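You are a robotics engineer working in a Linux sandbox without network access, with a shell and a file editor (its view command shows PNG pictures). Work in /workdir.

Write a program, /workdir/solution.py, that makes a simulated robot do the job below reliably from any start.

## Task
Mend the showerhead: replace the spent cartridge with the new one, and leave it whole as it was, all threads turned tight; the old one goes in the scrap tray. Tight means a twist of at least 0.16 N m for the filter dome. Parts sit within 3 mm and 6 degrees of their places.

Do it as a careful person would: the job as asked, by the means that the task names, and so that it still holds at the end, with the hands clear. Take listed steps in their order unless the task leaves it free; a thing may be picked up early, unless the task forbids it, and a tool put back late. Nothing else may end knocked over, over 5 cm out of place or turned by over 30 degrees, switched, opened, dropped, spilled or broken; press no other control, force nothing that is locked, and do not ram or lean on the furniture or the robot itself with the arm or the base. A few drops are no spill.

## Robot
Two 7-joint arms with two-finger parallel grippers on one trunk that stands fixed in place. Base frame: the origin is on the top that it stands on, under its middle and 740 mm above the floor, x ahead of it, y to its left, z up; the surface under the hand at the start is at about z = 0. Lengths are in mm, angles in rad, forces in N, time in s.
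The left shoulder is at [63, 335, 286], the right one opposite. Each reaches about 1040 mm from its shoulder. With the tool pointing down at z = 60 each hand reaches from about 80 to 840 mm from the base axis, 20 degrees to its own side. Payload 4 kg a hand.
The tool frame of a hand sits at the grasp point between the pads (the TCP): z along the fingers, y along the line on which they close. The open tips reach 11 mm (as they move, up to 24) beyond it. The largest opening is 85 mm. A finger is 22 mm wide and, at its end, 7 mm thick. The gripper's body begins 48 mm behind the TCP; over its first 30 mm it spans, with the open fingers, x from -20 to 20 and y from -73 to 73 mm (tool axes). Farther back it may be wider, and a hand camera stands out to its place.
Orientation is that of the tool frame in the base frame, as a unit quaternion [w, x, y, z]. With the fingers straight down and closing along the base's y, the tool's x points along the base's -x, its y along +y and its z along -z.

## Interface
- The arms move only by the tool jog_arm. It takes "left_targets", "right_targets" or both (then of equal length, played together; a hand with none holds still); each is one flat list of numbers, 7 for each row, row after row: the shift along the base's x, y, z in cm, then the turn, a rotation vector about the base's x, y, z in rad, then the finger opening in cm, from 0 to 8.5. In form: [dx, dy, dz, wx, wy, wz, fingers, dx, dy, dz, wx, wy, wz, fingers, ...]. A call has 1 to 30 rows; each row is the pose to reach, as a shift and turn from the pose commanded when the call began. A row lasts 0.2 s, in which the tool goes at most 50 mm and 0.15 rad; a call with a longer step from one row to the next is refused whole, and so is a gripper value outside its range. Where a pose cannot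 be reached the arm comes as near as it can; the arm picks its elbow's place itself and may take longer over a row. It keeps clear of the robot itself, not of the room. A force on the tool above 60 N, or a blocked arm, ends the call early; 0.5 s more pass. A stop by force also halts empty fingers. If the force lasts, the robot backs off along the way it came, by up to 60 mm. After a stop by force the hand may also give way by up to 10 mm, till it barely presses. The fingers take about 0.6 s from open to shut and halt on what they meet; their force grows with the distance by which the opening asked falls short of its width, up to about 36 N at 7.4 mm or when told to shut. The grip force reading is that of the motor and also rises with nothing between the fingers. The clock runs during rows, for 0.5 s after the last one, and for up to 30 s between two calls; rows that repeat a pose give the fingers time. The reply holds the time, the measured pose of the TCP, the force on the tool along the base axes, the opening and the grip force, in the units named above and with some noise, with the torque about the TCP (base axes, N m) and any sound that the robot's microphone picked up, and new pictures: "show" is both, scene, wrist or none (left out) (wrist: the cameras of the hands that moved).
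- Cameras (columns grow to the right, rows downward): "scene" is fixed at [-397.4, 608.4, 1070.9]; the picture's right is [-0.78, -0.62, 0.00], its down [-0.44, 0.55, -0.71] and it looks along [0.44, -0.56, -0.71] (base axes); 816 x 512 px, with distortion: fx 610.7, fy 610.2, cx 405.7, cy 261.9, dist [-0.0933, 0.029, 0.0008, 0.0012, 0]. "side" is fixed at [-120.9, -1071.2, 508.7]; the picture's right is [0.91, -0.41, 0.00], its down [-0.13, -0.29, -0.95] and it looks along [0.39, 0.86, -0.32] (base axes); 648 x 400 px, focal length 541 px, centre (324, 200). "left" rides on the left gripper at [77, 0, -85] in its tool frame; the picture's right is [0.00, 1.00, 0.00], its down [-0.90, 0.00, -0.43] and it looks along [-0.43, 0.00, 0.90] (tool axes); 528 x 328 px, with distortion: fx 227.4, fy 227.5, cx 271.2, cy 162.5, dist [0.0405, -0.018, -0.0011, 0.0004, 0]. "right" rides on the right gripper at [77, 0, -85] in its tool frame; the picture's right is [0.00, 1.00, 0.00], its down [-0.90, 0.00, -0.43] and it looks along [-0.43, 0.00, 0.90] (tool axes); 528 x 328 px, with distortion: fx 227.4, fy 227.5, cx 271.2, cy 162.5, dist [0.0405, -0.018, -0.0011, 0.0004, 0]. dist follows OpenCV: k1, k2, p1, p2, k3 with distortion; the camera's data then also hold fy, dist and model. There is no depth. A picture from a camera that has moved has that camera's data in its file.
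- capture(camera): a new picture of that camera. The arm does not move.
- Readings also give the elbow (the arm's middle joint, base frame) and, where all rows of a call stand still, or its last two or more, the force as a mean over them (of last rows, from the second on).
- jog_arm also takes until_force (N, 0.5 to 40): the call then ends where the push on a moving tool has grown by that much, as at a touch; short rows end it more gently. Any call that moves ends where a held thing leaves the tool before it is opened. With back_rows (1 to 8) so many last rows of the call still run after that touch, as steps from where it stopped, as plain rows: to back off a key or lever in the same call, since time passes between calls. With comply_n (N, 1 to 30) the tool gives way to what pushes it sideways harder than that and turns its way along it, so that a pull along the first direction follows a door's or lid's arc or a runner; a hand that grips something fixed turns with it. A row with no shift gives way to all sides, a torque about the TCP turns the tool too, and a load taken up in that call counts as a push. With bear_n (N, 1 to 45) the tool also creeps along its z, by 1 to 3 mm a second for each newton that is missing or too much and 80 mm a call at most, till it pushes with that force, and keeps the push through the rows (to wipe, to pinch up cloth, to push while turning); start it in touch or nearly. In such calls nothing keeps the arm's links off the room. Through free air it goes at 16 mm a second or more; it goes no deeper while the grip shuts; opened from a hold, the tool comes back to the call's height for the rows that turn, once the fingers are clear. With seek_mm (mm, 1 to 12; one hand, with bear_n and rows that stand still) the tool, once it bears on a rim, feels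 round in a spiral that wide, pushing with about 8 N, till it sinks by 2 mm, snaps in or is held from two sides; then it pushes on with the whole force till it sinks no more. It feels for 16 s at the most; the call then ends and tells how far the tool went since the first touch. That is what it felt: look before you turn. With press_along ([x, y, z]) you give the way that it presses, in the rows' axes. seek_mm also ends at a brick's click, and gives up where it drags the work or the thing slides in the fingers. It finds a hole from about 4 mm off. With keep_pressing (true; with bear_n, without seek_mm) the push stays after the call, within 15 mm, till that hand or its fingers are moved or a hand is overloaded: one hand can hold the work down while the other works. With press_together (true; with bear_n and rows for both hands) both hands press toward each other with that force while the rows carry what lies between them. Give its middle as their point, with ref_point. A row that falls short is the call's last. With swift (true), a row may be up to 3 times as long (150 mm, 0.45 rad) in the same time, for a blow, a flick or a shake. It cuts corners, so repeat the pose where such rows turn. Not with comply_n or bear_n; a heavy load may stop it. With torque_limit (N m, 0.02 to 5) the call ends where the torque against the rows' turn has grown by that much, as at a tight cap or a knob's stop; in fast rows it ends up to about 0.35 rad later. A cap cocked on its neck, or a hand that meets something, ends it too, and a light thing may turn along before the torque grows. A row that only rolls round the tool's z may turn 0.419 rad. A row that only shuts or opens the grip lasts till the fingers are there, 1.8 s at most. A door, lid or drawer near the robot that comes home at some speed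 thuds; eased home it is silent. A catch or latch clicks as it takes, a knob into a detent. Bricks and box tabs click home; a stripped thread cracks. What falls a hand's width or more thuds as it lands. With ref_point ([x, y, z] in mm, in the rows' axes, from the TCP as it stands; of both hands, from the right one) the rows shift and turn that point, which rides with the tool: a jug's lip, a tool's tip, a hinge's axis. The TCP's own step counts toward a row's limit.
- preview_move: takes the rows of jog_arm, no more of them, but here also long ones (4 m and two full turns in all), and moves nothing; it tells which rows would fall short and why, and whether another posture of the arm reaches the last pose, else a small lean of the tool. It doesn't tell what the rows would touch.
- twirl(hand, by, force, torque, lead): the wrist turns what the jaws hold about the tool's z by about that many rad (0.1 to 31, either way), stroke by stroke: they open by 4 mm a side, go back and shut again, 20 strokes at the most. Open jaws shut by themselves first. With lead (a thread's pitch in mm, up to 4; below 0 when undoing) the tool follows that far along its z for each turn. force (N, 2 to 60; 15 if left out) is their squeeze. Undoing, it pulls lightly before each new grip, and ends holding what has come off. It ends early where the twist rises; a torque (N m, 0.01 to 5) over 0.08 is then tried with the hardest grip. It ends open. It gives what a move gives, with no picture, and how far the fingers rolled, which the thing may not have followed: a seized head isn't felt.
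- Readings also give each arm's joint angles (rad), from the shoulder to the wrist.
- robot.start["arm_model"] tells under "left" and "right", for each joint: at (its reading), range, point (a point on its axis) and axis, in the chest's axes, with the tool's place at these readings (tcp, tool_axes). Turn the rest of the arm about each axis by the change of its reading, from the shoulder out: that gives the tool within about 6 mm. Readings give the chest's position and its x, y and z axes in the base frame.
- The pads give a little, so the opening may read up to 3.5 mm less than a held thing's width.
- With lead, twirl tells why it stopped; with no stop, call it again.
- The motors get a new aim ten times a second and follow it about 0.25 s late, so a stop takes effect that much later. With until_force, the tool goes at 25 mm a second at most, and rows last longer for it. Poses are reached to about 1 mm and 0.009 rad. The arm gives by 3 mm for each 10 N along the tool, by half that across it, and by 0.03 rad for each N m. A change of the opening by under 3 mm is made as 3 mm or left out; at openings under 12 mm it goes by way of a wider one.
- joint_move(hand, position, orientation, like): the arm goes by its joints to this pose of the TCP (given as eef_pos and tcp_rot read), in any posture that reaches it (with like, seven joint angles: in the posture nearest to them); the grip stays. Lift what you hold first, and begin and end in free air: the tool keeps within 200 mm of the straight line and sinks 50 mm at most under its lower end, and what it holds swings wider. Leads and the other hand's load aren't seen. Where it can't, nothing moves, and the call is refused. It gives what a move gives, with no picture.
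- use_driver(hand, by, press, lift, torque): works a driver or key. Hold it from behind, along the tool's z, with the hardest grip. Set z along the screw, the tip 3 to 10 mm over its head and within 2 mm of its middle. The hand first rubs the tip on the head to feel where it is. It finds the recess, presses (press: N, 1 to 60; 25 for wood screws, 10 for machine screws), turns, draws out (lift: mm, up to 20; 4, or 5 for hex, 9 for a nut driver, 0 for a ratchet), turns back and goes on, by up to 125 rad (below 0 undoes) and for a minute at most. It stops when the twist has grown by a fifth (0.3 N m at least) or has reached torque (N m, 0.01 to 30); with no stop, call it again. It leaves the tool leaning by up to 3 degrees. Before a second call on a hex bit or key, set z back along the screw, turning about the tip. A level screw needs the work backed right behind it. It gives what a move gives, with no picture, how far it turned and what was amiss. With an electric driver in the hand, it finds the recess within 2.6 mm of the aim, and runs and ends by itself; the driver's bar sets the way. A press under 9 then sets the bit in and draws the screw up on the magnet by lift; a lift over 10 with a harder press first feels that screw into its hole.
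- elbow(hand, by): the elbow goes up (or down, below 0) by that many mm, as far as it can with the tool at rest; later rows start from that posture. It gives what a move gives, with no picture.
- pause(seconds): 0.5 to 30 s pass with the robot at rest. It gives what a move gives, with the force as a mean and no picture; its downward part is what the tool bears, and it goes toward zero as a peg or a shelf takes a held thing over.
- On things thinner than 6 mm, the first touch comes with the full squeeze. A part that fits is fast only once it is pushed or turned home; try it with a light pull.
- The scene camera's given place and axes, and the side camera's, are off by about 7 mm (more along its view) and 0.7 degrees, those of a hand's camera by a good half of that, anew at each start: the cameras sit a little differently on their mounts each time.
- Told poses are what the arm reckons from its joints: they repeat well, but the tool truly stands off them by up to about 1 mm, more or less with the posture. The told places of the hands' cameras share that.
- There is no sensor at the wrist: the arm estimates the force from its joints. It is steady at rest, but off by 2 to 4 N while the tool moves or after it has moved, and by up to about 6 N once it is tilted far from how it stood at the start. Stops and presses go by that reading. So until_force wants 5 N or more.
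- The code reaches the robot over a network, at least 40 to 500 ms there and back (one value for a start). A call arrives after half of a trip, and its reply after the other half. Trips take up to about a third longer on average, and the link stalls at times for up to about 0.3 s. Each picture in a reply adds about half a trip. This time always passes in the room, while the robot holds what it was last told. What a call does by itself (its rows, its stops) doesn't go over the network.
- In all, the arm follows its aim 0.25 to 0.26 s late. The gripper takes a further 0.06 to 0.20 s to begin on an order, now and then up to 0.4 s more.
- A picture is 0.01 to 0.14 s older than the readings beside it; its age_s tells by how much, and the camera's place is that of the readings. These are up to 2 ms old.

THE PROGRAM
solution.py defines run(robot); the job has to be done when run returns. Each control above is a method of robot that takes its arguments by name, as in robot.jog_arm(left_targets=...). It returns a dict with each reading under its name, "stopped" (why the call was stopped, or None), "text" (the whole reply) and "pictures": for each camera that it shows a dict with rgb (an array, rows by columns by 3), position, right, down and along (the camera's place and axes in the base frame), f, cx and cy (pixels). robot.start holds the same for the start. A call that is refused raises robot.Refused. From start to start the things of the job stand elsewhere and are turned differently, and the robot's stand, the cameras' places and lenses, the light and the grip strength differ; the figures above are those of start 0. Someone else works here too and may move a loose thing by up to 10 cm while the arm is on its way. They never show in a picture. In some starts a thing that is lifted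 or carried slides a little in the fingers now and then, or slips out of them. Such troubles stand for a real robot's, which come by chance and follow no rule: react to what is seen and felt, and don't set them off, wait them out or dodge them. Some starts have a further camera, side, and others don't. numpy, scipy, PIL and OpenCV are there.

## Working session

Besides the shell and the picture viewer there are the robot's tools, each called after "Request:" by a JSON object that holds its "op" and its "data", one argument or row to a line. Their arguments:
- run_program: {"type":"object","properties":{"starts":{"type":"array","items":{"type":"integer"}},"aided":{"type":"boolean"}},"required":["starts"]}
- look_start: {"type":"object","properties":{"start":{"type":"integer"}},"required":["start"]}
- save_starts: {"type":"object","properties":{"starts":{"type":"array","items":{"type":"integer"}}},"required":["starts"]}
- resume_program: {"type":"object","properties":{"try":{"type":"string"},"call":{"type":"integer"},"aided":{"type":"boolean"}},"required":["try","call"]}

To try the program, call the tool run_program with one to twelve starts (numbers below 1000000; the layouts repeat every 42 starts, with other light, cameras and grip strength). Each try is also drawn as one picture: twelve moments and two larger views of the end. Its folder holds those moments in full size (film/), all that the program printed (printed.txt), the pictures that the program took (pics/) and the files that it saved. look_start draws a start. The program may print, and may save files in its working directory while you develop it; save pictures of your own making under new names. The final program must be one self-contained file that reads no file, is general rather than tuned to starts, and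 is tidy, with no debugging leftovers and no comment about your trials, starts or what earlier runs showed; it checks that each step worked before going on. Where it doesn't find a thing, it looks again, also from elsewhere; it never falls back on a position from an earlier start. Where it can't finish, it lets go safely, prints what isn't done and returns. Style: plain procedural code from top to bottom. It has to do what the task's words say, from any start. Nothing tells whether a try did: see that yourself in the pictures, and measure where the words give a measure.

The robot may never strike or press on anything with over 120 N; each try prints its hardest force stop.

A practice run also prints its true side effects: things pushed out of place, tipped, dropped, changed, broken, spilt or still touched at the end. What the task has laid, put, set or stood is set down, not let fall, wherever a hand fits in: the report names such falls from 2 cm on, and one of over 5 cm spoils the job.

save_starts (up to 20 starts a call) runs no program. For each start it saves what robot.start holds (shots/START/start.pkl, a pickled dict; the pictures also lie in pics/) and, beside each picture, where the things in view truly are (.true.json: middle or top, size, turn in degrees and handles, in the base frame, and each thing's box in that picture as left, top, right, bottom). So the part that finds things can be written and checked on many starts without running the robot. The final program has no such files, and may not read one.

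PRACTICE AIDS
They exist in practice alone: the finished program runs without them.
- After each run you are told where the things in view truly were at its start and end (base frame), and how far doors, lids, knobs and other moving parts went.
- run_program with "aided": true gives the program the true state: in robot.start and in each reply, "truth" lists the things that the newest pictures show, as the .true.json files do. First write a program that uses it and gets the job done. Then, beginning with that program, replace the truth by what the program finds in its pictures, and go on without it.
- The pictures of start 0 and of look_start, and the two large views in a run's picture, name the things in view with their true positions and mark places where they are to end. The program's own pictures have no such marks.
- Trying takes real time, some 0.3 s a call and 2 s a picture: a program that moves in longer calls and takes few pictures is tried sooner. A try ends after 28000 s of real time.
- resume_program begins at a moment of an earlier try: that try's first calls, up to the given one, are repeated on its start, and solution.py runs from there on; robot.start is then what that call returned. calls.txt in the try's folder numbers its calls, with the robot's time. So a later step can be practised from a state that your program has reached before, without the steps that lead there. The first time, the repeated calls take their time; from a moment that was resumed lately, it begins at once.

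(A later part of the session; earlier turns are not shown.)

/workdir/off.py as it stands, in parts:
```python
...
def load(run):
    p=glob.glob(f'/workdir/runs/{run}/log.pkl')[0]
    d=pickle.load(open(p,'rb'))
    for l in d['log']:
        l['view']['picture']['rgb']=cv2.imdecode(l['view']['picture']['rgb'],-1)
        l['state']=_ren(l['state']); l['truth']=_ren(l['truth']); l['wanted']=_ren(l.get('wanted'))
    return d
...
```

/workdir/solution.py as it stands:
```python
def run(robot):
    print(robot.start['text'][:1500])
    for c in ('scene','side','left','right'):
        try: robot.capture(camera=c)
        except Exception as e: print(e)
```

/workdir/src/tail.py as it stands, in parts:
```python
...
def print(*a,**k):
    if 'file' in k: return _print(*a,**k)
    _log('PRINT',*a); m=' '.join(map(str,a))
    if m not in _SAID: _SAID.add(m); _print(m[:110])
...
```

Request:
{"op": "resume_program", "data": {
  "try": "068_start424",
  "call": 201,
  "aided": true
}}

```text
start 424: the program ran to its end; ended at 363 s after 4 calls; force stops 0; side effects: shower head is still touched; picture: runs/070_start424/film.png
truly, at the start (base frame, mm): showerhead body middle [190.0, -30.0, 31.0], turned -89.0 degrees; new cartridge middle [161.0, -217.0, 33.0], turned 180.0 degrees; filter dome middle [190.0, -30.0, 94.0], turned -89.0 degrees; shower scrap top [172.0, 124.0, 4.0], turned -92.0 degrees; leaflet middle [420.0, -61.0, 133.0], turned -108.0 degrees
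truly, at the end (base frame, mm): showerhead body middle [190.0, -30.0, 31.0], turned -89.0 degrees; new cartridge middle [161.0, -217.0, 33.0], turned 180.0 degrees; strainer cap middle [341.0, 270.0, 7.0], turned -75.0 degrees; filter dome middle [40.0, -171.0, 42.0], turned -167.0 degrees; spent cartridge middle [190.0, -30.0, 61.0], turned -89.0 degrees; shower scrap top [172.0, 124.0, 4.0], turned -92.0 degrees; scrap tray middle [172.0, 124.0, 15.0], turned -92.0 degrees; leaflet middle [420.0, -61.0, 133.0], turned -108.0 degrees
time_s: 361.3
left_eef_pos: [184.4, -35.7, 52.1]
left_tcp_rot: [0.381, -0.347, 0.843, 0.156]
left_ft_force: [2.8, -0.3, 1.3]
left_moment: [-0.25, 0.26, 0.41]
left_gripper_width: 54.4
left_grip_force: 43.5
left_joint angles: [1.59, 0.998, -0.093, 1.543, 0.59, 1.377, 0.337]
left_elbow: [58.0, -23.1, 514.7]
right_eef_pos: [193.3, -27.7, 134.1]
right_tcp_rot: [0.054, 0.913, 0.379, -0.139]
right_ft_force: [-1.2, 0.2, -0.7]
right_moment: [0.05, -0.04, 0.13]
right_gripper_width: 63.3
right_grip_force: 0.2
right_joint angles: [-1.906, -0.508, -2.829, 1.878, -0.227, 1.087, -0.016]
right_elbow: [111.1, -128.9, 653.0]
right joints allow a turn about the tool's z of: [0.0, -3.142]
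chest position: [0.0, -0.2, 285.7]
chest axes: [[1.0, 0.0, 0.0], [0.0, 1.0, 0.0], [0.0, 0.0, 1.0]]
stops so far: 1
stopped in row 1 (left hand): the arm was blocked (arm near the other arm); the commanded pose is now the measured one
```

Request:
{"op": "resume_program", "data": {
  "try": "068_start424",
  "call": 341,
  "aided": true
}}

```text
start 424: the program ran to its end; ended at 597 s after 4 calls; force stops 0; side effects: none; picture: runs/071_start424/film.png
truly, at the start (base frame, mm): showerhead body middle [190.0, -30.0, 31.0], turned -89.0 degrees; new cartridge middle [161.0, -217.0, 33.0], turned 180.0 degrees; filter dome middle [190.0, -30.0, 94.0], turned -89.0 degrees; shower scrap top [172.0, 124.0, 4.0], turned -92.0 degrees; leaflet middle [420.0, -61.0, 133.0], turned -108.0 degrees
truly, at the end (base frame, mm): showerhead body middle [190.0, -32.0, 31.0], turned -89.0 degrees; filter dome middle [190.0, -32.0, 99.0], turned -123.0 degrees; spent cartridge middle [171.0, 125.0, 37.0], turned 166.0 degrees; shower scrap top [172.0, 124.0, 4.0], turned -92.0 degrees; leaflet middle [420.0, -61.0, 133.0], turned -108.0 degrees
time_s: 595.6
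left_eef_pos: [390.9, 483.9, 370.2]
left_tcp_rot: [-0.001, 0.946, 0.324, -0.001]
left_ft_force: [1.9, -0.9, 0.3]
left_moment: [0.18, 0.37, 0.23]
left_gripper_width: 85.1
left_grip_force: 0.1
left_joint angles: [0.276, 0.143, 0.845, 1.545, -0.105, 1.504, -0.089]
left_elbow: [124.0, 319.9, 701.7]
right_eef_pos: [165.2, -326.4, 58.4]
right_tcp_rot: [-0.141, 0.826, -0.491, -0.241]
right_ft_force: [-2.9, -1.4, -1.7]
right_moment: [0.56, -0.26, -0.24]
right_gripper_width: 78.4
right_grip_force: 0.2
right_joint angles: [-1.339, 0.906, -1.011, 2.531, 0.654, 0.651, -1.346]
right_elbow: [127.1, -650.9, 550.0]
right joints allow a turn about the tool's z of: [0.0, -1.92]
chest position: [0.0, -0.2, 285.7]
chest axes: [[1.0, 0.0, 0.0], [0.0, 1.0, 0.0], [0.0, 0.0, 1.0]]
stops so far: 2
stopped in row 2 (right hand): the arm was blocked (arm near the robot's body); the commanded pose is now the measured one
```

```bash
cd /workdir && cp src/core.py solution.py && md5sum solution.py
```

```text
a7d915f8924aa43e4d87962dbc6daaa2  solution.py
```

Request:
{"op": "run_program", "data": {
  "starts": [434,435,436,437,438,439,440,441,442,443,444,445]
}}

```text
start 434: the program ran to its end; ended at 583 s after 348 calls; force stops 0; side effects: none; picture: runs/072_start434/film.png
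truly, at the start (base frame, mm): showerhead body middle [294.0, 304.0, 31.0], turned -124.0 degrees; new cartridge middle [99.0, 224.0, 33.0], turned 125.0 degrees; filter dome middle [294.0, 304.0, 94.0], turned -124.0 degrees; shower scrap top [425.0, 534.0, 4.0], turned -157.0 degrees; leaflet middle [533.0, 180.0, 133.0], turned -127.0 degrees; scrap tray middle [425.0, 534.0, 15.0], turned -157.0 degrees
truly, at the end (base frame, mm): showerhead body middle [296.0, 305.0, 31.0], turned -134.0 degrees; new cartridge middle [296.0, 305.0, 61.0], turned -170.0 degrees; filter dome middle [296.0, 305.0, 94.0], turned -124.0 degrees; spent cartridge middle [427.0, 537.0, 37.0], turned 54.0 degrees; shower scrap top [425.0, 534.0, 4.0], turned -157.0 degrees
The showerhead is mended.

start 435: the program ran to its end; ended at 545 s after 328 calls; force stops 0; side effects: none; picture: runs/072_start435/film.png
truly, at the start (base frame, mm): showerhead body middle [231.0, 41.0, 31.0], turned -52.0 degrees; new cartridge middle [57.0, -84.0, 33.0], turned -120.0 degrees; filter dome middle [231.0, 41.0, 94.0], turned -52.0 degrees; shower scrap top [217.0, 227.0, 4.0], turned -75.0 degrees; leaflet middle [496.0, 18.0, 133.0], turned -95.0 degrees; scrap tray middle [217.0, 227.0, 15.0], turned -75.0 degrees
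truly, at the end (base frame, mm): showerhead body middle [233.0, 44.0, 31.0], turned -55.0 degrees; new cartridge middle [233.0, 44.0, 61.0], turned -33.0 degrees; filter dome middle [233.0, 44.0, 94.0], turned 16.0 degrees; spent cartridge middle [208.0, 254.0, 37.0], turned -53.0 degrees; shower scrap top [217.0, 227.0, 4.0], turned -75.0 degrees
The showerhead is mended.

start 436: the program ran to its end; ended at 657 s after 346 calls; force stops 0; side effects: none; picture: runs/072_start436/film.png
truly, at the start (base frame, mm): showerhead body middle [222.0, -8.0, 31.0], turned -81.0 degrees; new cartridge middle [124.0, -254.0, 33.0], turned -18.0 degrees; filter dome middle [222.0, -8.0, 94.0], turned -81.0 degrees; shower scrap top [250.0, 210.0, 4.0], turned -97.0 degrees; leaflet middle [465.0, 87.0, 133.0], turned -97.0 degrees; scrap tray middle [250.0, 210.0, 15.0], turned -97.0 degrees
truly, at the end (base frame, mm): showerhead body middle [226.0, -11.0, 31.0], turned -119.0 degrees; filter dome middle [226.0, -11.0, 94.0], turned -32.0 degrees; spent cartridge middle [250.0, 210.0, 37.0], turned -78.0 degrees; shower scrap top [250.0, 210.0, 4.0], turned -97.0 degrees
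The showerhead is mended.

start 437: the program ran to its end; ended at 568 s after 337 calls; force stops 0; side effects: none; picture: runs/072_start437/film.png
truly, at the start (base frame, mm): showerhead body middle [103.0, -148.0, 31.0], turned -146.0 degrees; new cartridge middle [248.0, -148.0, 33.0], turned 66.0 degrees; filter dome middle [103.0, -148.0, 94.0], turned -146.0 degrees; shower scrap top [231.0, 33.0, 4.0], turned -70.0 degrees; leaflet middle [446.0, -16.0, 133.0], turned -91.0 degrees; scrap tray middle [231.0, 33.0, 15.0], turned -70.0 degrees
truly, at the end (base frame, mm): showerhead body middle [103.0, -152.0, 31.0], turned -157.0 degrees; new cartridge middle [103.0, -152.0, 61.0], turned 54.0 degrees; filter dome middle [103.0, -152.0, 94.0], turned -58.0 degrees; spent cartridge middle [232.0, 33.0, 37.0], turned -101.0 degrees; shower scrap top [231.0, 33.0, 4.0], turned -70.0 degrees
The showerhead is mended.

start 438: the program ran to its end; ended at 726 s after 403 calls; force stops 0; side effects: none; picture: runs/072_start438/film.png
truly, at the start (base frame, mm): showerhead body middle [144.0, -50.0, 31.0], turned -61.0 degrees; new cartridge middle [100.0, -228.0, 33.0], turned 149.0 degrees; filter dome middle [144.0, -50.0, 94.0], turned -61.0 degrees; shower scrap top [106.0, 122.0, 4.0], turned -85.0 degrees; leaflet middle [452.0, -19.0, 133.0], turned -110.0 degrees
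truly, at the end (base frame, mm): showerhead body middle [147.0, -54.0, 31.0], turned -63.0 degrees; new cartridge middle [147.0, -54.0, 61.0], turned 101.0 degrees; filter dome middle [147.0, -54.0, 94.0], turned 13.0 degrees; spent cartridge middle [106.0, 123.0, 37.0], turned 108.0 degrees; shower scrap top [106.0, 122.0, 4.0], turned -85.0 degrees
The showerhead is mended.

start 439: the program ran to its end; ended at 645 s after 348 calls; force stops 0; side effects: none; picture: runs/072_start439/film.png
truly, at the start (base frame, mm): showerhead body middle [195.0, 330.0, 31.0], turned 55.0 degrees; new cartridge middle [32.0, 172.0, 33.0], turned -137.0 degrees; filter dome middle [195.0, 330.0, 94.0], turned 55.0 degrees; shower scrap top [196.0, 16.0, 4.0], turned 122.0 degrees; scrap tray middle [196.0, 16.0, 15.0], turned 122.0 degrees
truly, at the end (base frame, mm): showerhead body middle [199.0, 345.0, 31.0], turned 24.0 degrees; new cartridge middle [199.0, 345.0, 61.0], turned 131.0 degrees; filter dome middle [199.0, 345.0, 94.0], turned -175.0 degrees; spent cartridge middle [198.0, 14.0, 37.0], turned 115.0 degrees; shower scrap top [196.0, 16.0, 4.0], turned 122.0 degrees; leaflet middle [-168.0, 367.0, 133.0], turned 76.0 degrees
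The showerhead is mended.

start 440: the program ran to its end; ended at 724 s after 424 calls; force stops 0; side effects: none; picture: runs/072_start440/film.png
truly, at the start (base frame, mm): showerhead body middle [224.0, -44.0, 31.0], turned -127.0 degrees; new cartridge middle [235.0, -164.0, 33.0], turned -158.0 degrees; filter dome middle [224.0, -44.0, 94.0], turned -127.0 degrees; shower scrap top [110.0, 175.0, 4.0], turned -84.0 degrees; leaflet middle [433.0, -135.0, 133.0], turned -92.0 degrees; scrap tray middle [110.0, 175.0, 15.0], turned -84.0 degrees
truly, at the end (base frame, mm): showerhead body middle [223.0, -44.0, 31.0], turned -133.0 degrees; new cartridge middle [223.0, -44.0, 61.0], turned 144.0 degrees; filter dome middle [223.0, -44.0, 94.0], turned -62.0 degrees; spent cartridge middle [111.0, 174.0, 37.0], turned -79.0 degrees; shower scrap top [110.0, 175.0, 4.0], turned -84.0 degrees
the new cartridge slipped out of the fingers
The showerhead is mended.

start 441: the program ran to its end; ended at 545 s after 345 calls; force stops 0; side effects: none; picture: runs/072_start441/film.png
truly, at the start (base frame, mm): showerhead body middle [220.0, -243.0, 31.0], turned -63.0 degrees; new cartridge middle [99.0, -44.0, 33.0], turned -116.0 degrees; filter dome middle [220.0, -243.0, 94.0], turned -63.0 degrees; shower scrap top [210.0, 161.0, 4.0], turned -118.0 degrees; leaflet middle [458.0, 4.0, 133.0], turned -78.0 degrees
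truly, at the end (base frame, mm): showerhead body middle [223.0, -250.0, 31.0], turned -66.0 degrees; new cartridge middle [223.0, -250.0, 61.0], turned -135.0 degrees; filter dome middle [223.0, -250.0, 94.0], turned 65.0 degrees; spent cartridge middle [198.0, 140.0, 37.0], turned 43.0 degrees; shower scrap top [210.0, 161.0, 4.0], turned -118.0 degrees
The showerhead is mended.

start 442: the program ran to its end; ended at 564 s after 337 calls; force stops 0; side effects: none; picture: runs/072_start442/film.png
truly, at the start (base frame, mm): showerhead body middle [204.0, -58.0, 31.0], turned -127.0 degrees; new cartridge middle [209.0, -267.0, 33.0], turned 1.0 degrees; filter dome middle [204.0, -58.0, 94.0], turned -127.0 degrees; shower scrap top [156.0, 143.0, 4.0], turned -83.0 degrees; leaflet middle [492.0, 7.0, 133.0], turned -84.0 degrees
truly, at the end (base frame, mm): showerhead body middle [207.0, -59.0, 31.0], turned -135.0 degrees; new cartridge middle [207.0, -58.0, 61.0], turned -33.0 degrees; filter dome middle [207.0, -59.0, 94.0], turned 1.0 degrees; spent cartridge middle [158.0, 144.0, 37.0], turned 23.0 degrees; shower scrap top [156.0, 143.0, 4.0], turned -83.0 degrees
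The showerhead is mended.

start 443: the program ran to its end; ended at 763 s after 479 calls; force stops 0; side effects: none; picture: runs/072_start443/film.png
truly, at the start (base frame, mm): showerhead body middle [31.0, 171.0, 31.0], turned -114.0 degrees; new cartridge middle [107.0, -29.0, 33.0], turned 151.0 degrees; filter dome middle [31.0, 171.0, 94.0], turned -114.0 degrees; shower scrap top [183.0, 133.0, 4.0], turned -83.0 degrees; leaflet middle [430.0, 150.0, 133.0], turned -82.0 degrees; scrap tray middle [183.0, 133.0, 15.0], turned -83.0 degrees
truly, at the end (base frame, mm): showerhead body middle [48.0, 139.0, 31.0], turned -138.0 degrees; new cartridge middle [48.0, 139.0, 61.0], turned -132.0 degrees; filter dome middle [48.0, 139.0, 94.0], turned -75.0 degrees; spent cartridge middle [186.0, 133.0, 37.0], turned -115.0 degrees; shower scrap top [183.0, 133.0, 4.0], turned -83.0 degrees
the new cartridge slipped out of the fingers
the dome slipped out of the fingers
The showerhead is mended.

start 444: the program ran to its end; ended at 626 s after 369 calls; force stops 0; side effects: none; picture: runs/072_start444/film.png
truly, at the start (base frame, mm): showerhead body middle [97.0, -172.0, 31.0], turned -69.0 degrees; new cartridge middle [245.0, -1.0, 33.0], turned 71.0 degrees; filter dome middle [97.0, -172.0, 94.0], turned -69.0 degrees; shower scrap top [74.0, 183.0, 4.0], turned -87.0 degrees; leaflet middle [440.0, -37.0, 133.0], turned -99.0 degrees
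truly, at the end (base frame, mm): showerhead body middle [97.0, -176.0, 31.0], turned -76.0 degrees; new cartridge middle [97.0, -176.0, 61.0], turned 20.0 degrees; filter dome middle [97.0, -176.0, 94.0], turned -58.0 degrees; spent cartridge middle [71.0, 181.0, 37.0], turned -59.0 degrees; shower scrap top [74.0, 183.0, 4.0], turned -87.0 degrees
the dome slipped out of the fingers
The showerhead is mended.

start 445: the program ran to its end; ended at 745 s after 427 calls; force stops 0; side effects: none; picture: runs/072_start445/film.png
truly, at the start (base frame, mm): showerhead body middle [150.0, -98.0, 31.0], turned -58.0 degrees; new cartridge middle [54.0, -232.0, 33.0], turned -90.0 degrees; filter dome middle [150.0, -98.0, 94.0], turned -58.0 degrees; shower scrap top [273.0, 152.0, 4.0], turned -101.0 degrees; leaflet middle [385.0, -227.0, 133.0], turned -101.0 degrees; scrap tray middle [273.0, 152.0, 15.0], turned -101.0 degrees
truly, at the end (base frame, mm): showerhead body middle [149.0, -98.0, 31.0], turned -85.0 degrees; new cartridge middle [149.0, -98.0, 61.0], turned 147.0 degrees; filter dome middle [149.0, -98.0, 94.0], turned -61.0 degrees; spent cartridge middle [272.0, 154.0, 37.0], turned -104.0 degrees; shower scrap top [273.0, 152.0, 4.0], turned -101.0 degrees
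The showerhead is mended.
```

View /workdir/runs/072_start436/film.png

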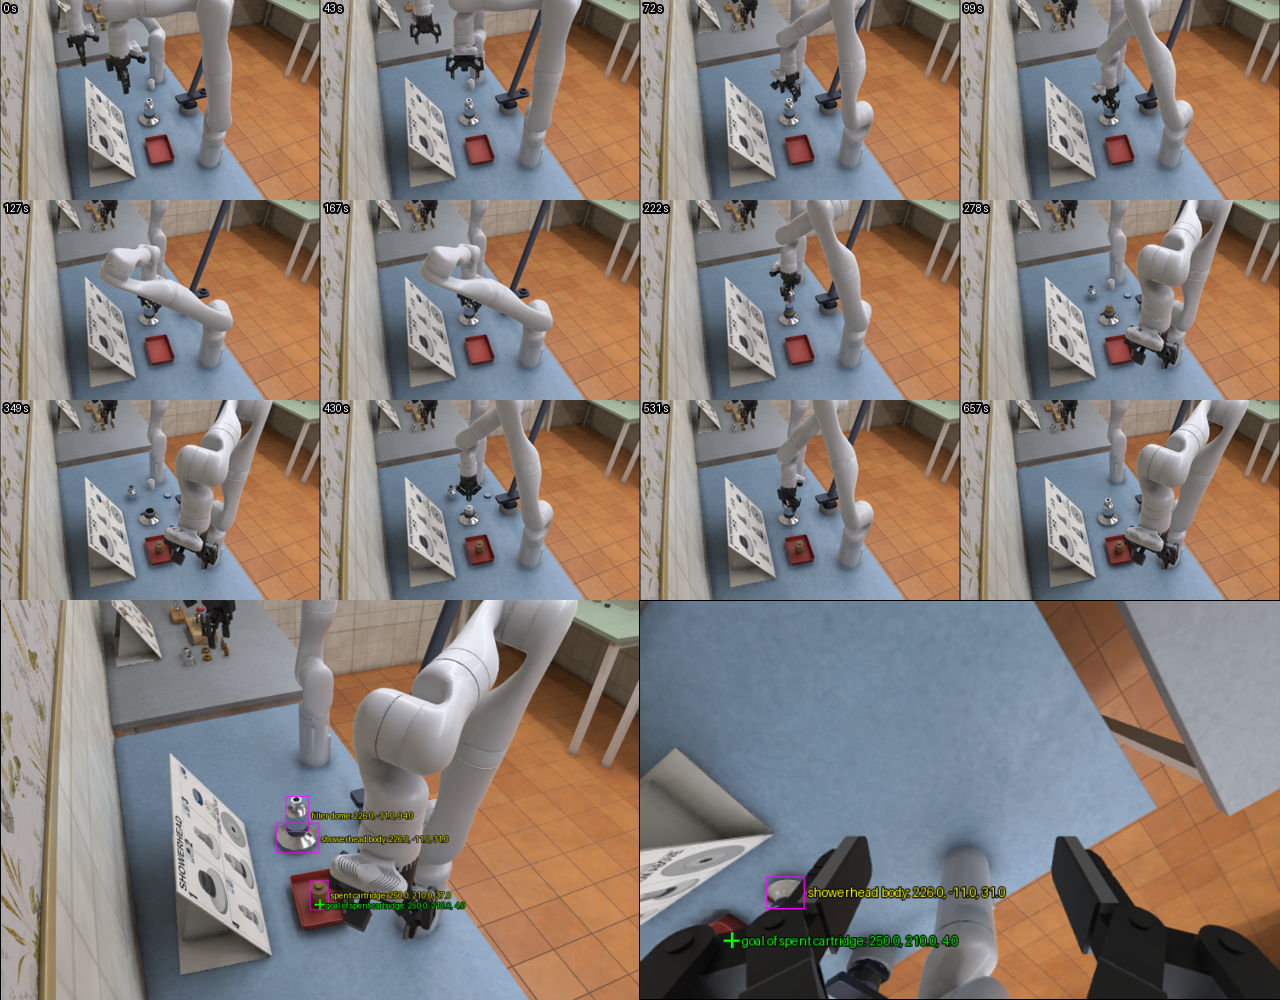

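Request:
{"op": "run_program", "data": {
  "starts": [446,447,448,449,450,451,452,453,454,455,456,457]
}}

```text
start 446: the program ran to its end; ended at 557 s after 343 calls; force stops 0; side effects: none; picture: runs/073_start446/film.png
truly, at the start (base frame, mm): showerhead body middle [160.0, -47.0, 31.0], turned -16.0 degrees; new cartridge middle [230.0, -238.0, 33.0], turned 9.0 degrees; filter dome middle [160.0, -47.0, 94.0], turned -16.0 degrees; shower scrap top [253.0, 222.0, 4.0], turned -76.0 degrees; leaflet middle [502.0, 6.0, 133.0], turned -86.0 degrees; scrap tray middle [253.0, 222.0, 15.0], turned -76.0 degrees
truly, at the end (base frame, mm): showerhead body middle [160.0, -47.0, 31.0], turned -14.0 degrees; new cartridge middle [160.0, -47.0, 61.0], turned -19.0 degrees; filter dome middle [160.0, -47.0, 94.0], turned 42.0 degrees; spent cartridge middle [255.0, 224.0, 37.0], turned 165.0 degrees; shower scrap top [253.0, 222.0, 4.0], turned -76.0 degrees
The showerhead is mended.

start 447: the program ran to its end; ended at 641 s after 390 calls; force stops 0; side effects: none; picture: runs/073_start447/film.png
truly, at the start (base frame, mm): showerhead body middle [260.0, -78.0, 31.0], turned -133.0 degrees; new cartridge middle [223.0, -331.0, 33.0], turned -141.0 degrees; filter dome middle [260.0, -78.0, 94.0], turned -133.0 degrees; shower scrap top [144.0, 154.0, 4.0], turned -89.0 degrees; leaflet middle [477.0, -76.0, 133.0], turned -89.0 degrees
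truly, at the end (base frame, mm): showerhead body middle [260.0, -80.0, 31.0], turned -140.0 degrees; new cartridge middle [260.0, -80.0, 61.0], turned -163.0 degrees; filter dome middle [260.0, -80.0, 94.0], turned 10.0 degrees; spent cartridge middle [144.0, 131.0, 37.0], turned 137.0 degrees; shower scrap top [144.0, 154.0, 4.0], turned -89.0 degrees
the cap slipped out of the fingers
the cap is no longer between the fingers
the dome slipped out of the fingers
The showerhead is mended.

start 448: the program ran to its end; ended at 707 s after 368 calls; force stops 0; side effects: none; picture: runs/073_start448/film.png
truly, at the start (base frame, mm): showerhead body middle [211.0, -147.0, 31.0], turned -139.0 degrees; new cartridge middle [213.0, -23.0, 33.0], turned -160.0 degrees; filter dome middle [211.0, -147.0, 94.0], turned -139.0 degrees; shower scrap top [93.0, 158.0, 4.0], turned -96.0 degrees; leaflet middle [451.0, 8.0, 133.0], turned -87.0 degrees
truly, at the end (base frame, mm): showerhead body middle [213.0, -149.0, 31.0], turned -146.0 degrees; new cartridge middle [213.0, -149.0, 61.0], turned 166.0 degrees; filter dome middle [213.0, -149.0, 94.0], turned -11.0 degrees; spent cartridge middle [91.0, 157.0, 37.0], turned 51.0 degrees; shower scrap top [93.0, 158.0, 4.0], turned -96.0 degrees
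The showerhead is mended.

start 449: the program ran to its end; ended at 726 s after 407 calls; force stops 0; side effects: none; picture: runs/073_start449/film.png
truly, at the start (base frame, mm): showerhead body middle [243.0, 49.0, 31.0], turned -142.0 degrees; new cartridge middle [50.0, -151.0, 33.0], turned 83.0 degrees; filter dome middle [243.0, 49.0, 94.0], turned -142.0 degrees; shower scrap top [219.0, 238.0, 4.0], turned -102.0 degrees; leaflet middle [504.0, -86.0, 133.0], turned -101.0 degrees; scrap tray middle [219.0, 238.0, 15.0], turned -102.0 degrees
truly, at the end (base frame, mm): showerhead body middle [245.0, 52.0, 31.0], turned -152.0 degrees; new cartridge middle [245.0, 52.0, 61.0], turned 43.0 degrees; filter dome middle [245.0, 52.0, 94.0], turned -29.0 degrees; spent cartridge middle [218.0, 241.0, 37.0], turned -69.0 degrees; shower scrap top [219.0, 238.0, 4.0], turned -102.0 degrees
the cap is no longer between the fingers
The showerhead is mended.

start 450: the program ran to its end; ended at 614 s after 370 calls; force stops 0; side effects: none; picture: runs/073_start450/film.png
truly, at the start (base frame, mm): showerhead body middle [118.0, 155.0, 31.0], turned 84.0 degrees; new cartridge middle [174.0, 314.0, 33.0], turned 156.0 degrees; filter dome middle [118.0, 155.0, 94.0], turned 84.0 degrees; shower scrap top [169.0, -97.0, 4.0], turned 97.0 degrees; scrap tray middle [169.0, -97.0, 15.0], turned 97.0 degrees
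truly, at the end (base frame, mm): showerhead body middle [120.0, 160.0, 31.0], turned 65.0 degrees; new cartridge middle [120.0, 160.0, 61.0], turned 135.0 degrees; filter dome middle [120.0, 160.0, 94.0], turned 163.0 degrees; spent cartridge middle [169.0, -102.0, 37.0], turned -19.0 degrees; shower scrap top [169.0, -97.0, 4.0], turned 97.0 degrees
the dome slipped out of the fingers
The showerhead is mended.

start 451: the program ran to its end; ended at 624 s after 355 calls; force stops 0; side effects: none; picture: runs/073_start451/film.png
truly, at the start (base frame, mm): showerhead body middle [129.0, -185.0, 31.0], turned -80.0 degrees; new cartridge middle [197.0, -394.0, 33.0], turned -46.0 degrees; filter dome middle [129.0, -185.0, 94.0], turned -80.0 degrees; shower scrap top [189.0, 70.0, 4.0], turned -118.0 degrees; leaflet middle [407.0, -299.0, 133.0], turned -85.0 degrees
truly, at the end (base frame, mm): showerhead body middle [129.0, -191.0, 31.0], turned -84.0 degrees; new cartridge middle [129.0, -191.0, 61.0], turned -82.0 degrees; filter dome middle [129.0, -191.0, 94.0], turned 15.0 degrees; spent cartridge middle [189.0, 71.0, 37.0], turned -48.0 degrees; shower scrap top [189.0, 70.0, 4.0], turned -118.0 degrees
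The showerhead is mended.

start 452: the program ran to its end; ended at 808 s after 416 calls; force stops 0; side effects: none; picture: runs/073_start452/film.png
truly, at the start (base frame, mm): showerhead body middle [54.0, 188.0, 31.0], turned 14.0 degrees; new cartridge middle [249.0, 327.0, 33.0], turned 64.0 degrees; filter dome middle [54.0, 188.0, 94.0], turned 14.0 degrees; shower scrap top [157.0, -76.0, 4.0], turned 63.0 degrees; scrap tray middle [157.0, -76.0, 15.0], turned 63.0 degrees
truly, at the end (base frame, mm): showerhead body middle [57.0, 187.0, 31.0], turned 10.0 degrees; new cartridge middle [57.0, 188.0, 61.0], turned 75.0 degrees; filter dome middle [57.0, 187.0, 94.0], turned 52.0 degrees; spent cartridge middle [153.0, -75.0, 37.0], turned -89.0 degrees; shower scrap top [157.0, -76.0, 4.0], turned 63.0 degrees
The showerhead is mended.

start 453: the program ran to its end; ended at 701 s after 336 calls; force stops 0; side effects: none; picture: runs/073_start453/film.png
truly, at the start (base frame, mm): showerhead body middle [221.0, -170.0, 31.0], turned -162.0 degrees; new cartridge middle [191.0, -347.0, 33.0], turned 78.0 degrees; filter dome middle [221.0, -170.0, 94.0], turned -162.0 degrees; shower scrap top [149.0, 127.0, 4.0], turned -58.0 degrees; leaflet middle [473.0, -164.0, 133.0], turned -107.0 degrees
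truly, at the end (base frame, mm): showerhead body middle [221.0, -177.0, 31.0], turned 175.0 degrees; new cartridge middle [221.0, -177.0, 61.0], turned 23.0 degrees; filter dome middle [221.0, -177.0, 94.0], turned -115.0 degrees; spent cartridge middle [161.0, 105.0, 37.0], turned 94.0 degrees
The showerhead is mended.

start 454: the program ran to its end; ended at 569 s after 348 calls; force stops 0; side effects: none; picture: runs/073_start454/film.png
truly, at the start (base frame, mm): showerhead body middle [71.0, 143.0, 31.0], turned 47.0 degrees; new cartridge middle [170.0, 282.0, 33.0], turned 45.0 degrees; filter dome middle [71.0, 143.0, 94.0], turned 47.0 degrees; shower scrap top [90.0, -169.0, 4.0], turned 119.0 degrees
truly, at the end (base frame, mm): showerhead body middle [70.0, 142.0, 31.0], turned 45.0 degrees; new cartridge middle [70.0, 142.0, 61.0], turned 72.0 degrees; filter dome middle [70.0, 142.0, 94.0], turned 145.0 degrees; spent cartridge middle [91.0, -170.0, 37.0], turned -44.0 degrees; shower scrap top [90.0, -169.0, 4.0], turned 119.0 degrees
The showerhead is mended.

start 455: the program ran to its end; ended at 542 s after 334 calls; force stops 0; side effects: none; picture: runs/073_start455/film.png
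truly, at the start (base frame, mm): showerhead body middle [183.0, -176.0, 31.0], turned -103.0 degrees; new cartridge middle [178.0, -337.0, 33.0], turned 79.0 degrees; filter dome middle [183.0, -176.0, 94.0], turned -103.0 degrees; shower scrap top [158.0, 51.0, 4.0], turned -50.0 degrees; leaflet middle [503.0, -142.0, 133.0], turned -101.0 degrees
truly, at the end (base frame, mm): showerhead body middle [186.0, -182.0, 31.0], turned -129.0 degrees; new cartridge middle [186.0, -182.0, 61.0], turned 8.0 degrees; filter dome middle [186.0, -182.0, 94.0], turned -57.0 degrees; spent cartridge middle [160.0, 52.0, 37.0], turned 137.0 degrees; shower scrap top [158.0, 51.0, 4.0], turned -50.0 degrees
The showerhead is mended.

start 456: the program ran to its end; ended at 544 s after 338 calls; force stops 0; side effects: none; picture: runs/073_start456/film.png
truly, at the start (base frame, mm): showerhead body middle [174.0, -145.0, 31.0], turned -47.0 degrees; new cartridge middle [231.0, 5.0, 33.0], turned -165.0 degrees; filter dome middle [174.0, -145.0, 94.0], turned -47.0 degrees; shower scrap top [188.0, 141.0, 4.0], turned -85.0 degrees; leaflet middle [457.0, -19.0, 133.0], turned -89.0 degrees
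truly, at the end (base frame, mm): showerhead body middle [175.0, -148.0, 31.0], turned -56.0 degrees; new cartridge middle [176.0, -148.0, 61.0], turned 141.0 degrees; filter dome middle [175.0, -148.0, 94.0], turned 44.0 degrees; spent cartridge middle [187.0, 140.0, 37.0], turned 103.0 degrees; shower scrap top [188.0, 141.0, 4.0], turned -85.0 degrees
The showerhead is mended.

start 457: the program ran to its end; ended at 725 s after 365 calls; force stops 0; side effects: none; picture: runs/073_start457/film.png
truly, at the start (base frame, mm): showerhead body middle [201.0, -182.0, 31.0], turned -148.0 degrees; new cartridge middle [210.0, -52.0, 33.0], turned -150.0 degrees; filter dome middle [201.0, -182.0, 94.0], turned -148.0 degrees; shower scrap top [110.0, 167.0, 4.0], turned -89.0 degrees; leaflet middle [399.0, -1.0, 133.0], turned -92.0 degrees
truly, at the end (base frame, mm): showerhead body middle [202.0, -184.0, 31.0], turned -153.0 degrees; new cartridge middle [202.0, -184.0, 61.0], turned -155.0 degrees; filter dome middle [202.0, -184.0, 94.0], turned -7.0 degrees; spent cartridge middle [111.0, 166.0, 37.0], turned 17.0 degrees; shower scrap top [110.0, 167.0, 4.0], turned -89.0 degrees
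The showerhead is mended.
```

```bash
cd /workdir; md5sum solution.py
```

```text
a7d915f8924aa43e4d87962dbc6daaa2  solution.py
```

Request:
{"op": "run_program", "data": {
  "starts": [458,459,460,461,462,463,464,465,466,467,468,469]
}}

```text
start 458: the program ran to its end; ended at 730 s after 441 calls; force stops 0; side effects: none; picture: runs/074_start458/film.png
truly, at the start (base frame, mm): showerhead body middle [153.0, -59.0, 31.0], turned -137.0 degrees; new cartridge middle [136.0, -249.0, 33.0], turned -172.0 degrees; filter dome middle [153.0, -59.0, 94.0], turned -137.0 degrees; shower scrap top [153.0, 158.0, 4.0], turned -109.0 degrees; leaflet middle [448.0, -22.0, 133.0], turned -80.0 degrees
truly, at the end (base frame, mm): showerhead body middle [155.0, -59.0, 31.0], turned -145.0 degrees; new cartridge middle [155.0, -59.0, 61.0], turned 130.0 degrees; filter dome middle [155.0, -59.0, 94.0], turned -57.0 degrees; spent cartridge middle [154.0, 163.0, 25.0], turned -60.0 degrees; shower scrap top [153.0, 158.0, 4.0], turned -109.0 degrees
the spent cartridge slipped out of the fingers
The showerhead is mended.

start 459: the program ran to its end; ended at 559 s after 351 calls; force stops 0; side effects: none; picture: runs/074_start459/film.png
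truly, at the start (base frame, mm): showerhead body middle [289.0, 190.0, 31.0], turned -118.0 degrees; new cartridge middle [174.0, 136.0, 33.0], turned 137.0 degrees; filter dome middle [289.0, 190.0, 94.0], turned -118.0 degrees; shower scrap top [372.0, 458.0, 4.0], turned -170.0 degrees; leaflet middle [482.0, 76.0, 133.0], turned -134.0 degrees; scrap tray middle [372.0, 458.0, 15.0], turned -170.0 degrees
truly, at the end (base frame, mm): showerhead body middle [291.0, 194.0, 31.0], turned -145.0 degrees; new cartridge middle [292.0, 194.0, 61.0], turned 111.0 degrees; filter dome middle [291.0, 194.0, 94.0], turned -27.0 degrees; spent cartridge middle [374.0, 458.0, 37.0], turned 50.0 degrees; shower scrap top [372.0, 458.0, 4.0], turned -170.0 degrees; leaflet middle [482.0, 76.0, 133.0], turned -134.0 degrees
The showerhead is mended.

start 460: the program ran to its end; ended at 560 s after 348 calls; force stops 0; side effects: none; picture: runs/074_start460/film.png
truly, at the start (base frame, mm): showerhead body middle [77.0, 165.0, 31.0], turned 60.0 degrees; new cartridge middle [243.0, 168.0, 33.0], turned -169.0 degrees; filter dome middle [77.0, 165.0, 94.0], turned 60.0 degrees; shower scrap top [181.0, -70.0, 4.0], turned 60.0 degrees; scrap tray middle [181.0, -70.0, 15.0], turned 60.0 degrees
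truly, at the end (base frame, mm): showerhead body middle [78.0, 174.0, 31.0], turned 45.0 degrees; new cartridge middle [77.0, 174.0, 61.0], turned -170.0 degrees; filter dome middle [78.0, 174.0, 94.0], turned 87.0 degrees; spent cartridge middle [182.0, -69.0, 37.0], turned -60.0 degrees; shower scrap top [181.0, -70.0, 4.0], turned 60.0 degrees
The showerhead is mended.

start 461: the program ran to its end; ended at 572 s after 351 calls; force stops 0; side effects: none; picture: runs/074_start461/film.png
truly, at the start (base frame, mm): showerhead body middle [29.0, -150.0, 31.0], turned -66.0 degrees; new cartridge middle [251.0, -223.0, 33.0], turned 32.0 degrees; filter dome middle [29.0, -150.0, 94.0], turned -66.0 degrees; shower scrap top [152.0, 52.0, 4.0], turned -123.0 degrees; leaflet middle [419.0, -36.0, 133.0], turned -90.0 degrees; scrap tray middle [152.0, 52.0, 15.0], turned -123.0 degrees
truly, at the end (base frame, mm): showerhead body middle [29.0, -155.0, 31.0], turned -73.0 degrees; new cartridge middle [29.0, -155.0, 61.0], turned 23.0 degrees; filter dome middle [29.0, -155.0, 94.0], turned 28.0 degrees; spent cartridge middle [157.0, 57.0, 37.0], turned -20.0 degrees; shower scrap top [152.0, 52.0, 4.0], turned -123.0 degrees
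The showerhead is mended.

start 462: the program ran to its end; ended at 581 s after 338 calls; force stops 0; side effects: none; picture: runs/074_start462/film.png
truly, at the start (base frame, mm): showerhead body middle [250.0, -138.0, 31.0], turned -102.0 degrees; new cartridge middle [246.0, -320.0, 33.0], turned 23.0 degrees; filter dome middle [250.0, -138.0, 94.0], turned -102.0 degrees; shower scrap top [83.0, 150.0, 4.0], turned -82.0 degrees; leaflet middle [479.0, -143.0, 133.0], turned -92.0 degrees
truly, at the end (base frame, mm): showerhead body middle [254.0, -140.0, 31.0], turned -117.0 degrees; new cartridge middle [254.0, -141.0, 61.0], turned -22.0 degrees; filter dome middle [254.0, -140.0, 94.0], turned -46.0 degrees; spent cartridge middle [83.0, 151.0, 37.0], turned 93.0 degrees; shower scrap top [83.0, 150.0, 4.0], turned -82.0 degrees
The showerhead is mended.

start 463: the program ran to its end; ended at 571 s after 352 calls; force stops 0; side effects: none; picture: runs/074_start463/film.png
truly, at the start (base frame, mm): showerhead body middle [234.0, -347.0, 31.0], turned 85.0 degrees; new cartridge middle [216.0, -167.0, 33.0], turned -175.0 degrees; filter dome middle [234.0, -347.0, 94.0], turned 85.0 degrees; shower scrap top [218.0, -569.0, 4.0], turned 100.0 degrees; scrap tray middle [218.0, -569.0, 15.0], turned 100.0 degrees
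truly, at the end (base frame, mm): showerhead body middle [234.0, -355.0, 31.0], turned 71.0 degrees; new cartridge middle [234.0, -355.0, 61.0], turned 170.0 degrees; filter dome middle [234.0, -355.0, 94.0], turned 153.0 degrees; spent cartridge middle [218.0, -572.0, 37.0], turned 19.0 degrees; shower scrap top [218.0, -569.0, 4.0], turned 100.0 degrees; scrap tray middle [218.0, -569.0, 15.0], turned 100.0 degrees; leaflet middle [-181.0, -356.0, 133.0], turned 101.0 degrees
The showerhead is mended.

start 464: the program ran to its end; ended at 577 s after 336 calls; force stops 0; side effects: none; picture: runs/074_start464/film.png
truly, at the start (base frame, mm): showerhead body middle [179.0, 33.0, 31.0], turned 106.0 degrees; new cartridge middle [12.0, 208.0, 33.0], turned 86.0 degrees; filter dome middle [179.0, 33.0, 94.0], turned 106.0 degrees; shower scrap top [129.0, -155.0, 4.0], turned 65.0 degrees; scrap tray middle [129.0, -155.0, 15.0], turned 65.0 degrees
truly, at the end (base frame, mm): showerhead body middle [180.0, 35.0, 31.0], turned 104.0 degrees; new cartridge middle [180.0, 35.0, 61.0], turned 25.0 degrees; filter dome middle [180.0, 35.0, 94.0], turned -155.0 degrees; spent cartridge middle [125.0, -154.0, 37.0], turned -28.0 degrees; shower scrap top [129.0, -155.0, 4.0], turned 65.0 degrees
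The showerhead is mended.

start 465: the program ran to its end; ended at 606 s after 356 calls; force stops 0; side effects: none; picture: runs/074_start465/film.png
truly, at the start (base frame, mm): showerhead body middle [120.0, -129.0, 31.0], turned 31.0 degrees; new cartridge middle [152.0, 112.0, 33.0], turned 158.0 degrees; filter dome middle [120.0, -129.0, 94.0], turned 31.0 degrees; shower scrap top [264.0, -329.0, 4.0], turned 132.0 degrees; scrap tray middle [264.0, -329.0, 15.0], turned 132.0 degrees
truly, at the end (base frame, mm): showerhead body middle [121.0, -133.0, 31.0], turned 18.0 degrees; new cartridge middle [121.0, -133.0, 61.0], turned 100.0 degrees; filter dome middle [121.0, -133.0, 94.0], turned 91.0 degrees; spent cartridge middle [264.0, -330.0, 37.0], turned -163.0 degrees; shower scrap top [264.0, -329.0, 4.0], turned 132.0 degrees
the cap slipped out of the fingers
The showerhead is mended.

start 466: the program ran to its end; ended at 661 s after 345 calls; force stops 0; side effects: none; picture: runs/074_start466/film.png
truly, at the start (base frame, mm): showerhead body middle [190.0, -30.0, 31.0], turned -89.0 degrees; new cartridge middle [161.0, -217.0, 33.0], turned 180.0 degrees; filter dome middle [190.0, -30.0, 94.0], turned -89.0 degrees; leaflet middle [420.0, -61.0, 133.0], turned -108.0 degrees
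truly, at the end (base frame, mm): showerhead body middle [190.0, -32.0, 31.0], turned -97.0 degrees; new cartridge middle [190.0, -32.0, 61.0], turned 157.0 degrees; filter dome middle [190.0, -32.0, 94.0], turned 51.0 degrees; spent cartridge middle [172.0, 124.0, 37.0], turned 167.0 degrees
there is no room to park the right arm
The showerhead is mended.

start 467: the program ran to its end; ended at 661 s after 363 calls; force stops 0; side effects: none; picture: runs/074_start467/film.png
truly, at the start (base frame, mm): showerhead body middle [145.0, -49.0, 31.0], turned -35.0 degrees; new cartridge middle [41.0, -173.0, 33.0], turned 108.0 degrees; filter dome middle [145.0, -49.0, 94.0], turned -35.0 degrees; shower scrap top [77.0, 165.0, 4.0], turned -71.0 degrees; leaflet middle [373.0, -67.0, 133.0], turned -85.0 degrees
truly, at the end (base frame, mm): showerhead body middle [146.0, -53.0, 31.0], turned -33.0 degrees; new cartridge middle [146.0, -53.0, 61.0], turned 62.0 degrees; filter dome middle [146.0, -53.0, 94.0], turned -46.0 degrees; spent cartridge middle [76.0, 165.0, 37.0], turned 119.0 degrees; shower scrap top [77.0, 165.0, 4.0], turned -71.0 degrees
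The showerhead is mended.

start 468: the program ran to its end; ended at 694 s after 334 calls; force stops 0; side effects: none; picture: runs/074_start468/film.png
truly, at the start (base frame, mm): showerhead body middle [247.0, -112.0, 31.0], turned -73.0 degrees; new cartridge middle [162.0, -258.0, 33.0], turned 161.0 degrees; filter dome middle [247.0, -112.0, 94.0], turned -73.0 degrees; shower scrap top [133.0, 139.0, 4.0], turned -76.0 degrees; leaflet middle [498.0, -230.0, 133.0], turned -101.0 degrees
truly, at the end (base frame, mm): showerhead body middle [247.0, -113.0, 31.0], turned -78.0 degrees; new cartridge middle [247.0, -113.0, 61.0], turned 155.0 degrees; filter dome middle [247.0, -113.0, 94.0], turned 22.0 degrees; spent cartridge middle [128.0, 139.0, 37.0], turned -102.0 degrees; shower scrap top [133.0, 139.0, 4.0], turned -76.0 degrees
The showerhead is mended.

start 469: the program ran to its end; ended at 583 s after 356 calls; force stops 0; side effects: none; picture: runs/074_start469/film.png
truly, at the start (base frame, mm): showerhead body middle [327.0, 244.0, 31.0], turned -103.0 degrees; new cartridge middle [229.0, 122.0, 33.0], turned 119.0 degrees; filter dome middle [327.0, 244.0, 94.0], turned -103.0 degrees; shower scrap top [293.0, 475.0, 4.0], turned -119.0 degrees; leaflet middle [497.0, 69.0, 133.0], turned -126.0 degrees; scrap tray middle [293.0, 475.0, 15.0], turned -119.0 degrees
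truly, at the end (base frame, mm): showerhead body middle [328.0, 244.0, 31.0], turned -106.0 degrees; new cartridge middle [328.0, 244.0, 61.0], turned 102.0 degrees; filter dome middle [328.0, 244.0, 94.0], turned -4.0 degrees; spent cartridge middle [292.0, 475.0, 37.0], turned -147.0 degrees; shower scrap top [293.0, 475.0, 4.0], turned -119.0 degrees; leaflet middle [497.0, 69.0, 133.0], turned -126.0 degrees
The showerhead is mended.
```

```bash
cd /workdir
cat runs/074_start469/pics/$(ls runs/074_start469/pics | grep json | tail -1); echo
cat > t70.py <<'E'
import glob, json, cv2, numpy as np
runs=sorted(glob.glob('runs/068_*')+glob.glob('runs/072_*')+glob.glob('runs/073_*')+glob.glob('runs/074_*'))
tiles=[]
for r in runs:
    best=None
    files=[f for f in sorted(glob.glob(r+'/pics/*.png')) if 'scene' not in f and 'side' not in f]
    for f in files[::-1]:
        im=cv2.imread(f); j=json.load(open(f[:-3]+'json'))
        pos=np.array(j['position']); al=np.array(j['along'])
        b,g,rr=np.log(cv2.GaussianBlur(im.astype(np.float32),(0,0),.7)+8).transpose(2,0,1)
        w=rr-b; t=np.percentile(w[:190],25)
        blue=(w<t-0.25)[110:290,200:340]
        if blue.sum()>150 and 225<pos[2]<270:
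            best=(f,im); break
    if best is None:
        print(r,'none'); tile=np.zeros((160,160,3),np.uint8); lab='none'
    else:
        tile=best[1][80:240,185:345].copy(); lab=best[0].split('/')[-1][:3]+'/'+files[-1].split('/')[-1][:3]
    cv2.putText(tile,r[-3:]+' '+lab,(2,12),0,.42,(0,255,255),1); tiles.append(tile)
cv2.imwrite('v/caps.png',np.vstack([np.hstack(tiles[i:i+8]) for i in range(0,48,8)]))
E
python3 t70.py; echo; for r in runs/068_* runs/072_* runs/073_* runs/074_*; do grep -v mended $r/printed.txt | sed "s/^/${r##*start}: /"; cmp -s $r/solution.py solution.py || echo "$r differs"; done
```

```text
{"position": [343.0, 539.8, 294.5], "right": [0.7064, -0.7078, -0.0027], "down": [-0.6381, -0.6387, 0.4299], "along": [-0.306, -0.302, -0.9029], "f": 227.4, "cx": 271.2, "cy": 162.5, "fy": 227.5, "dist": [0.0405, -0.018, -0.0011, 0.0004, 0], "model": "radial", "age_s": 0.015}

424: the right arm fell short: out of reach
424: the hand met something on its way down to the spent cartridge
424: the dome slipped out of the fingers
424: the hand met something on its way down to the dome
425: the new cartridge slipped out of the fingers
440: the new cartridge slipped out of the fingers
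443: the new cartridge slipped out of the fingers
443: the dome slipped out of the fingers
444: the dome slipped out of the fingers
447: the cap slipped out of the fingers
447: the cap is no longer between the fingers
447: the dome slipped out of the fingers
449: the cap is no longer between the fingers
450: the dome slipped out of the fingers
458: the spent cartridge slipped out of the fingers
465: the cap slipped out of the fingers
466: there is no room to park the right arm
```

View /workdir/v/caps.png

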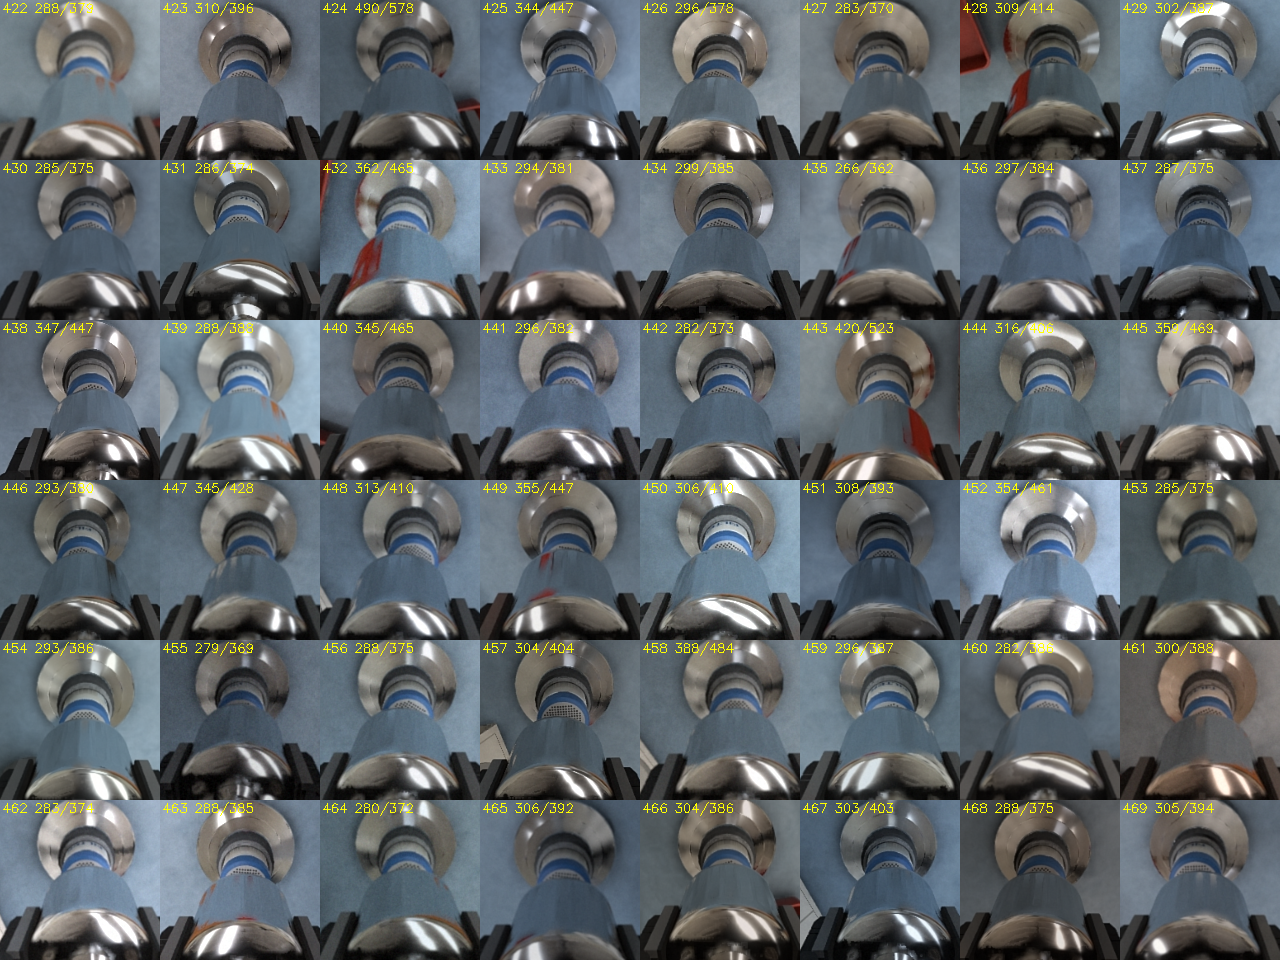

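```bash
cd /workdir && md5sum solution.py src/core_v18.py && python3 -m py_compile solution.py && grep -nE "open\(|pickle|truth|imwrite|TODO|start [0-9]" solution.py; grep -n "^import\|^from" solution.py
```

```text
a7d915f8924aa43e4d87962dbc6daaa2  solution.py
a7d915f8924aa43e4d87962dbc6daaa2  src/core_v18.py
9:from types import SimpleNamespace
11:import cv2
12:import numpy as np
13:from scipy import ndimage
14:from scipy.optimize import least_squares
15:from scipy.spatial.distance import cdist
16:from scipy.spatial.transform import Rotation
```

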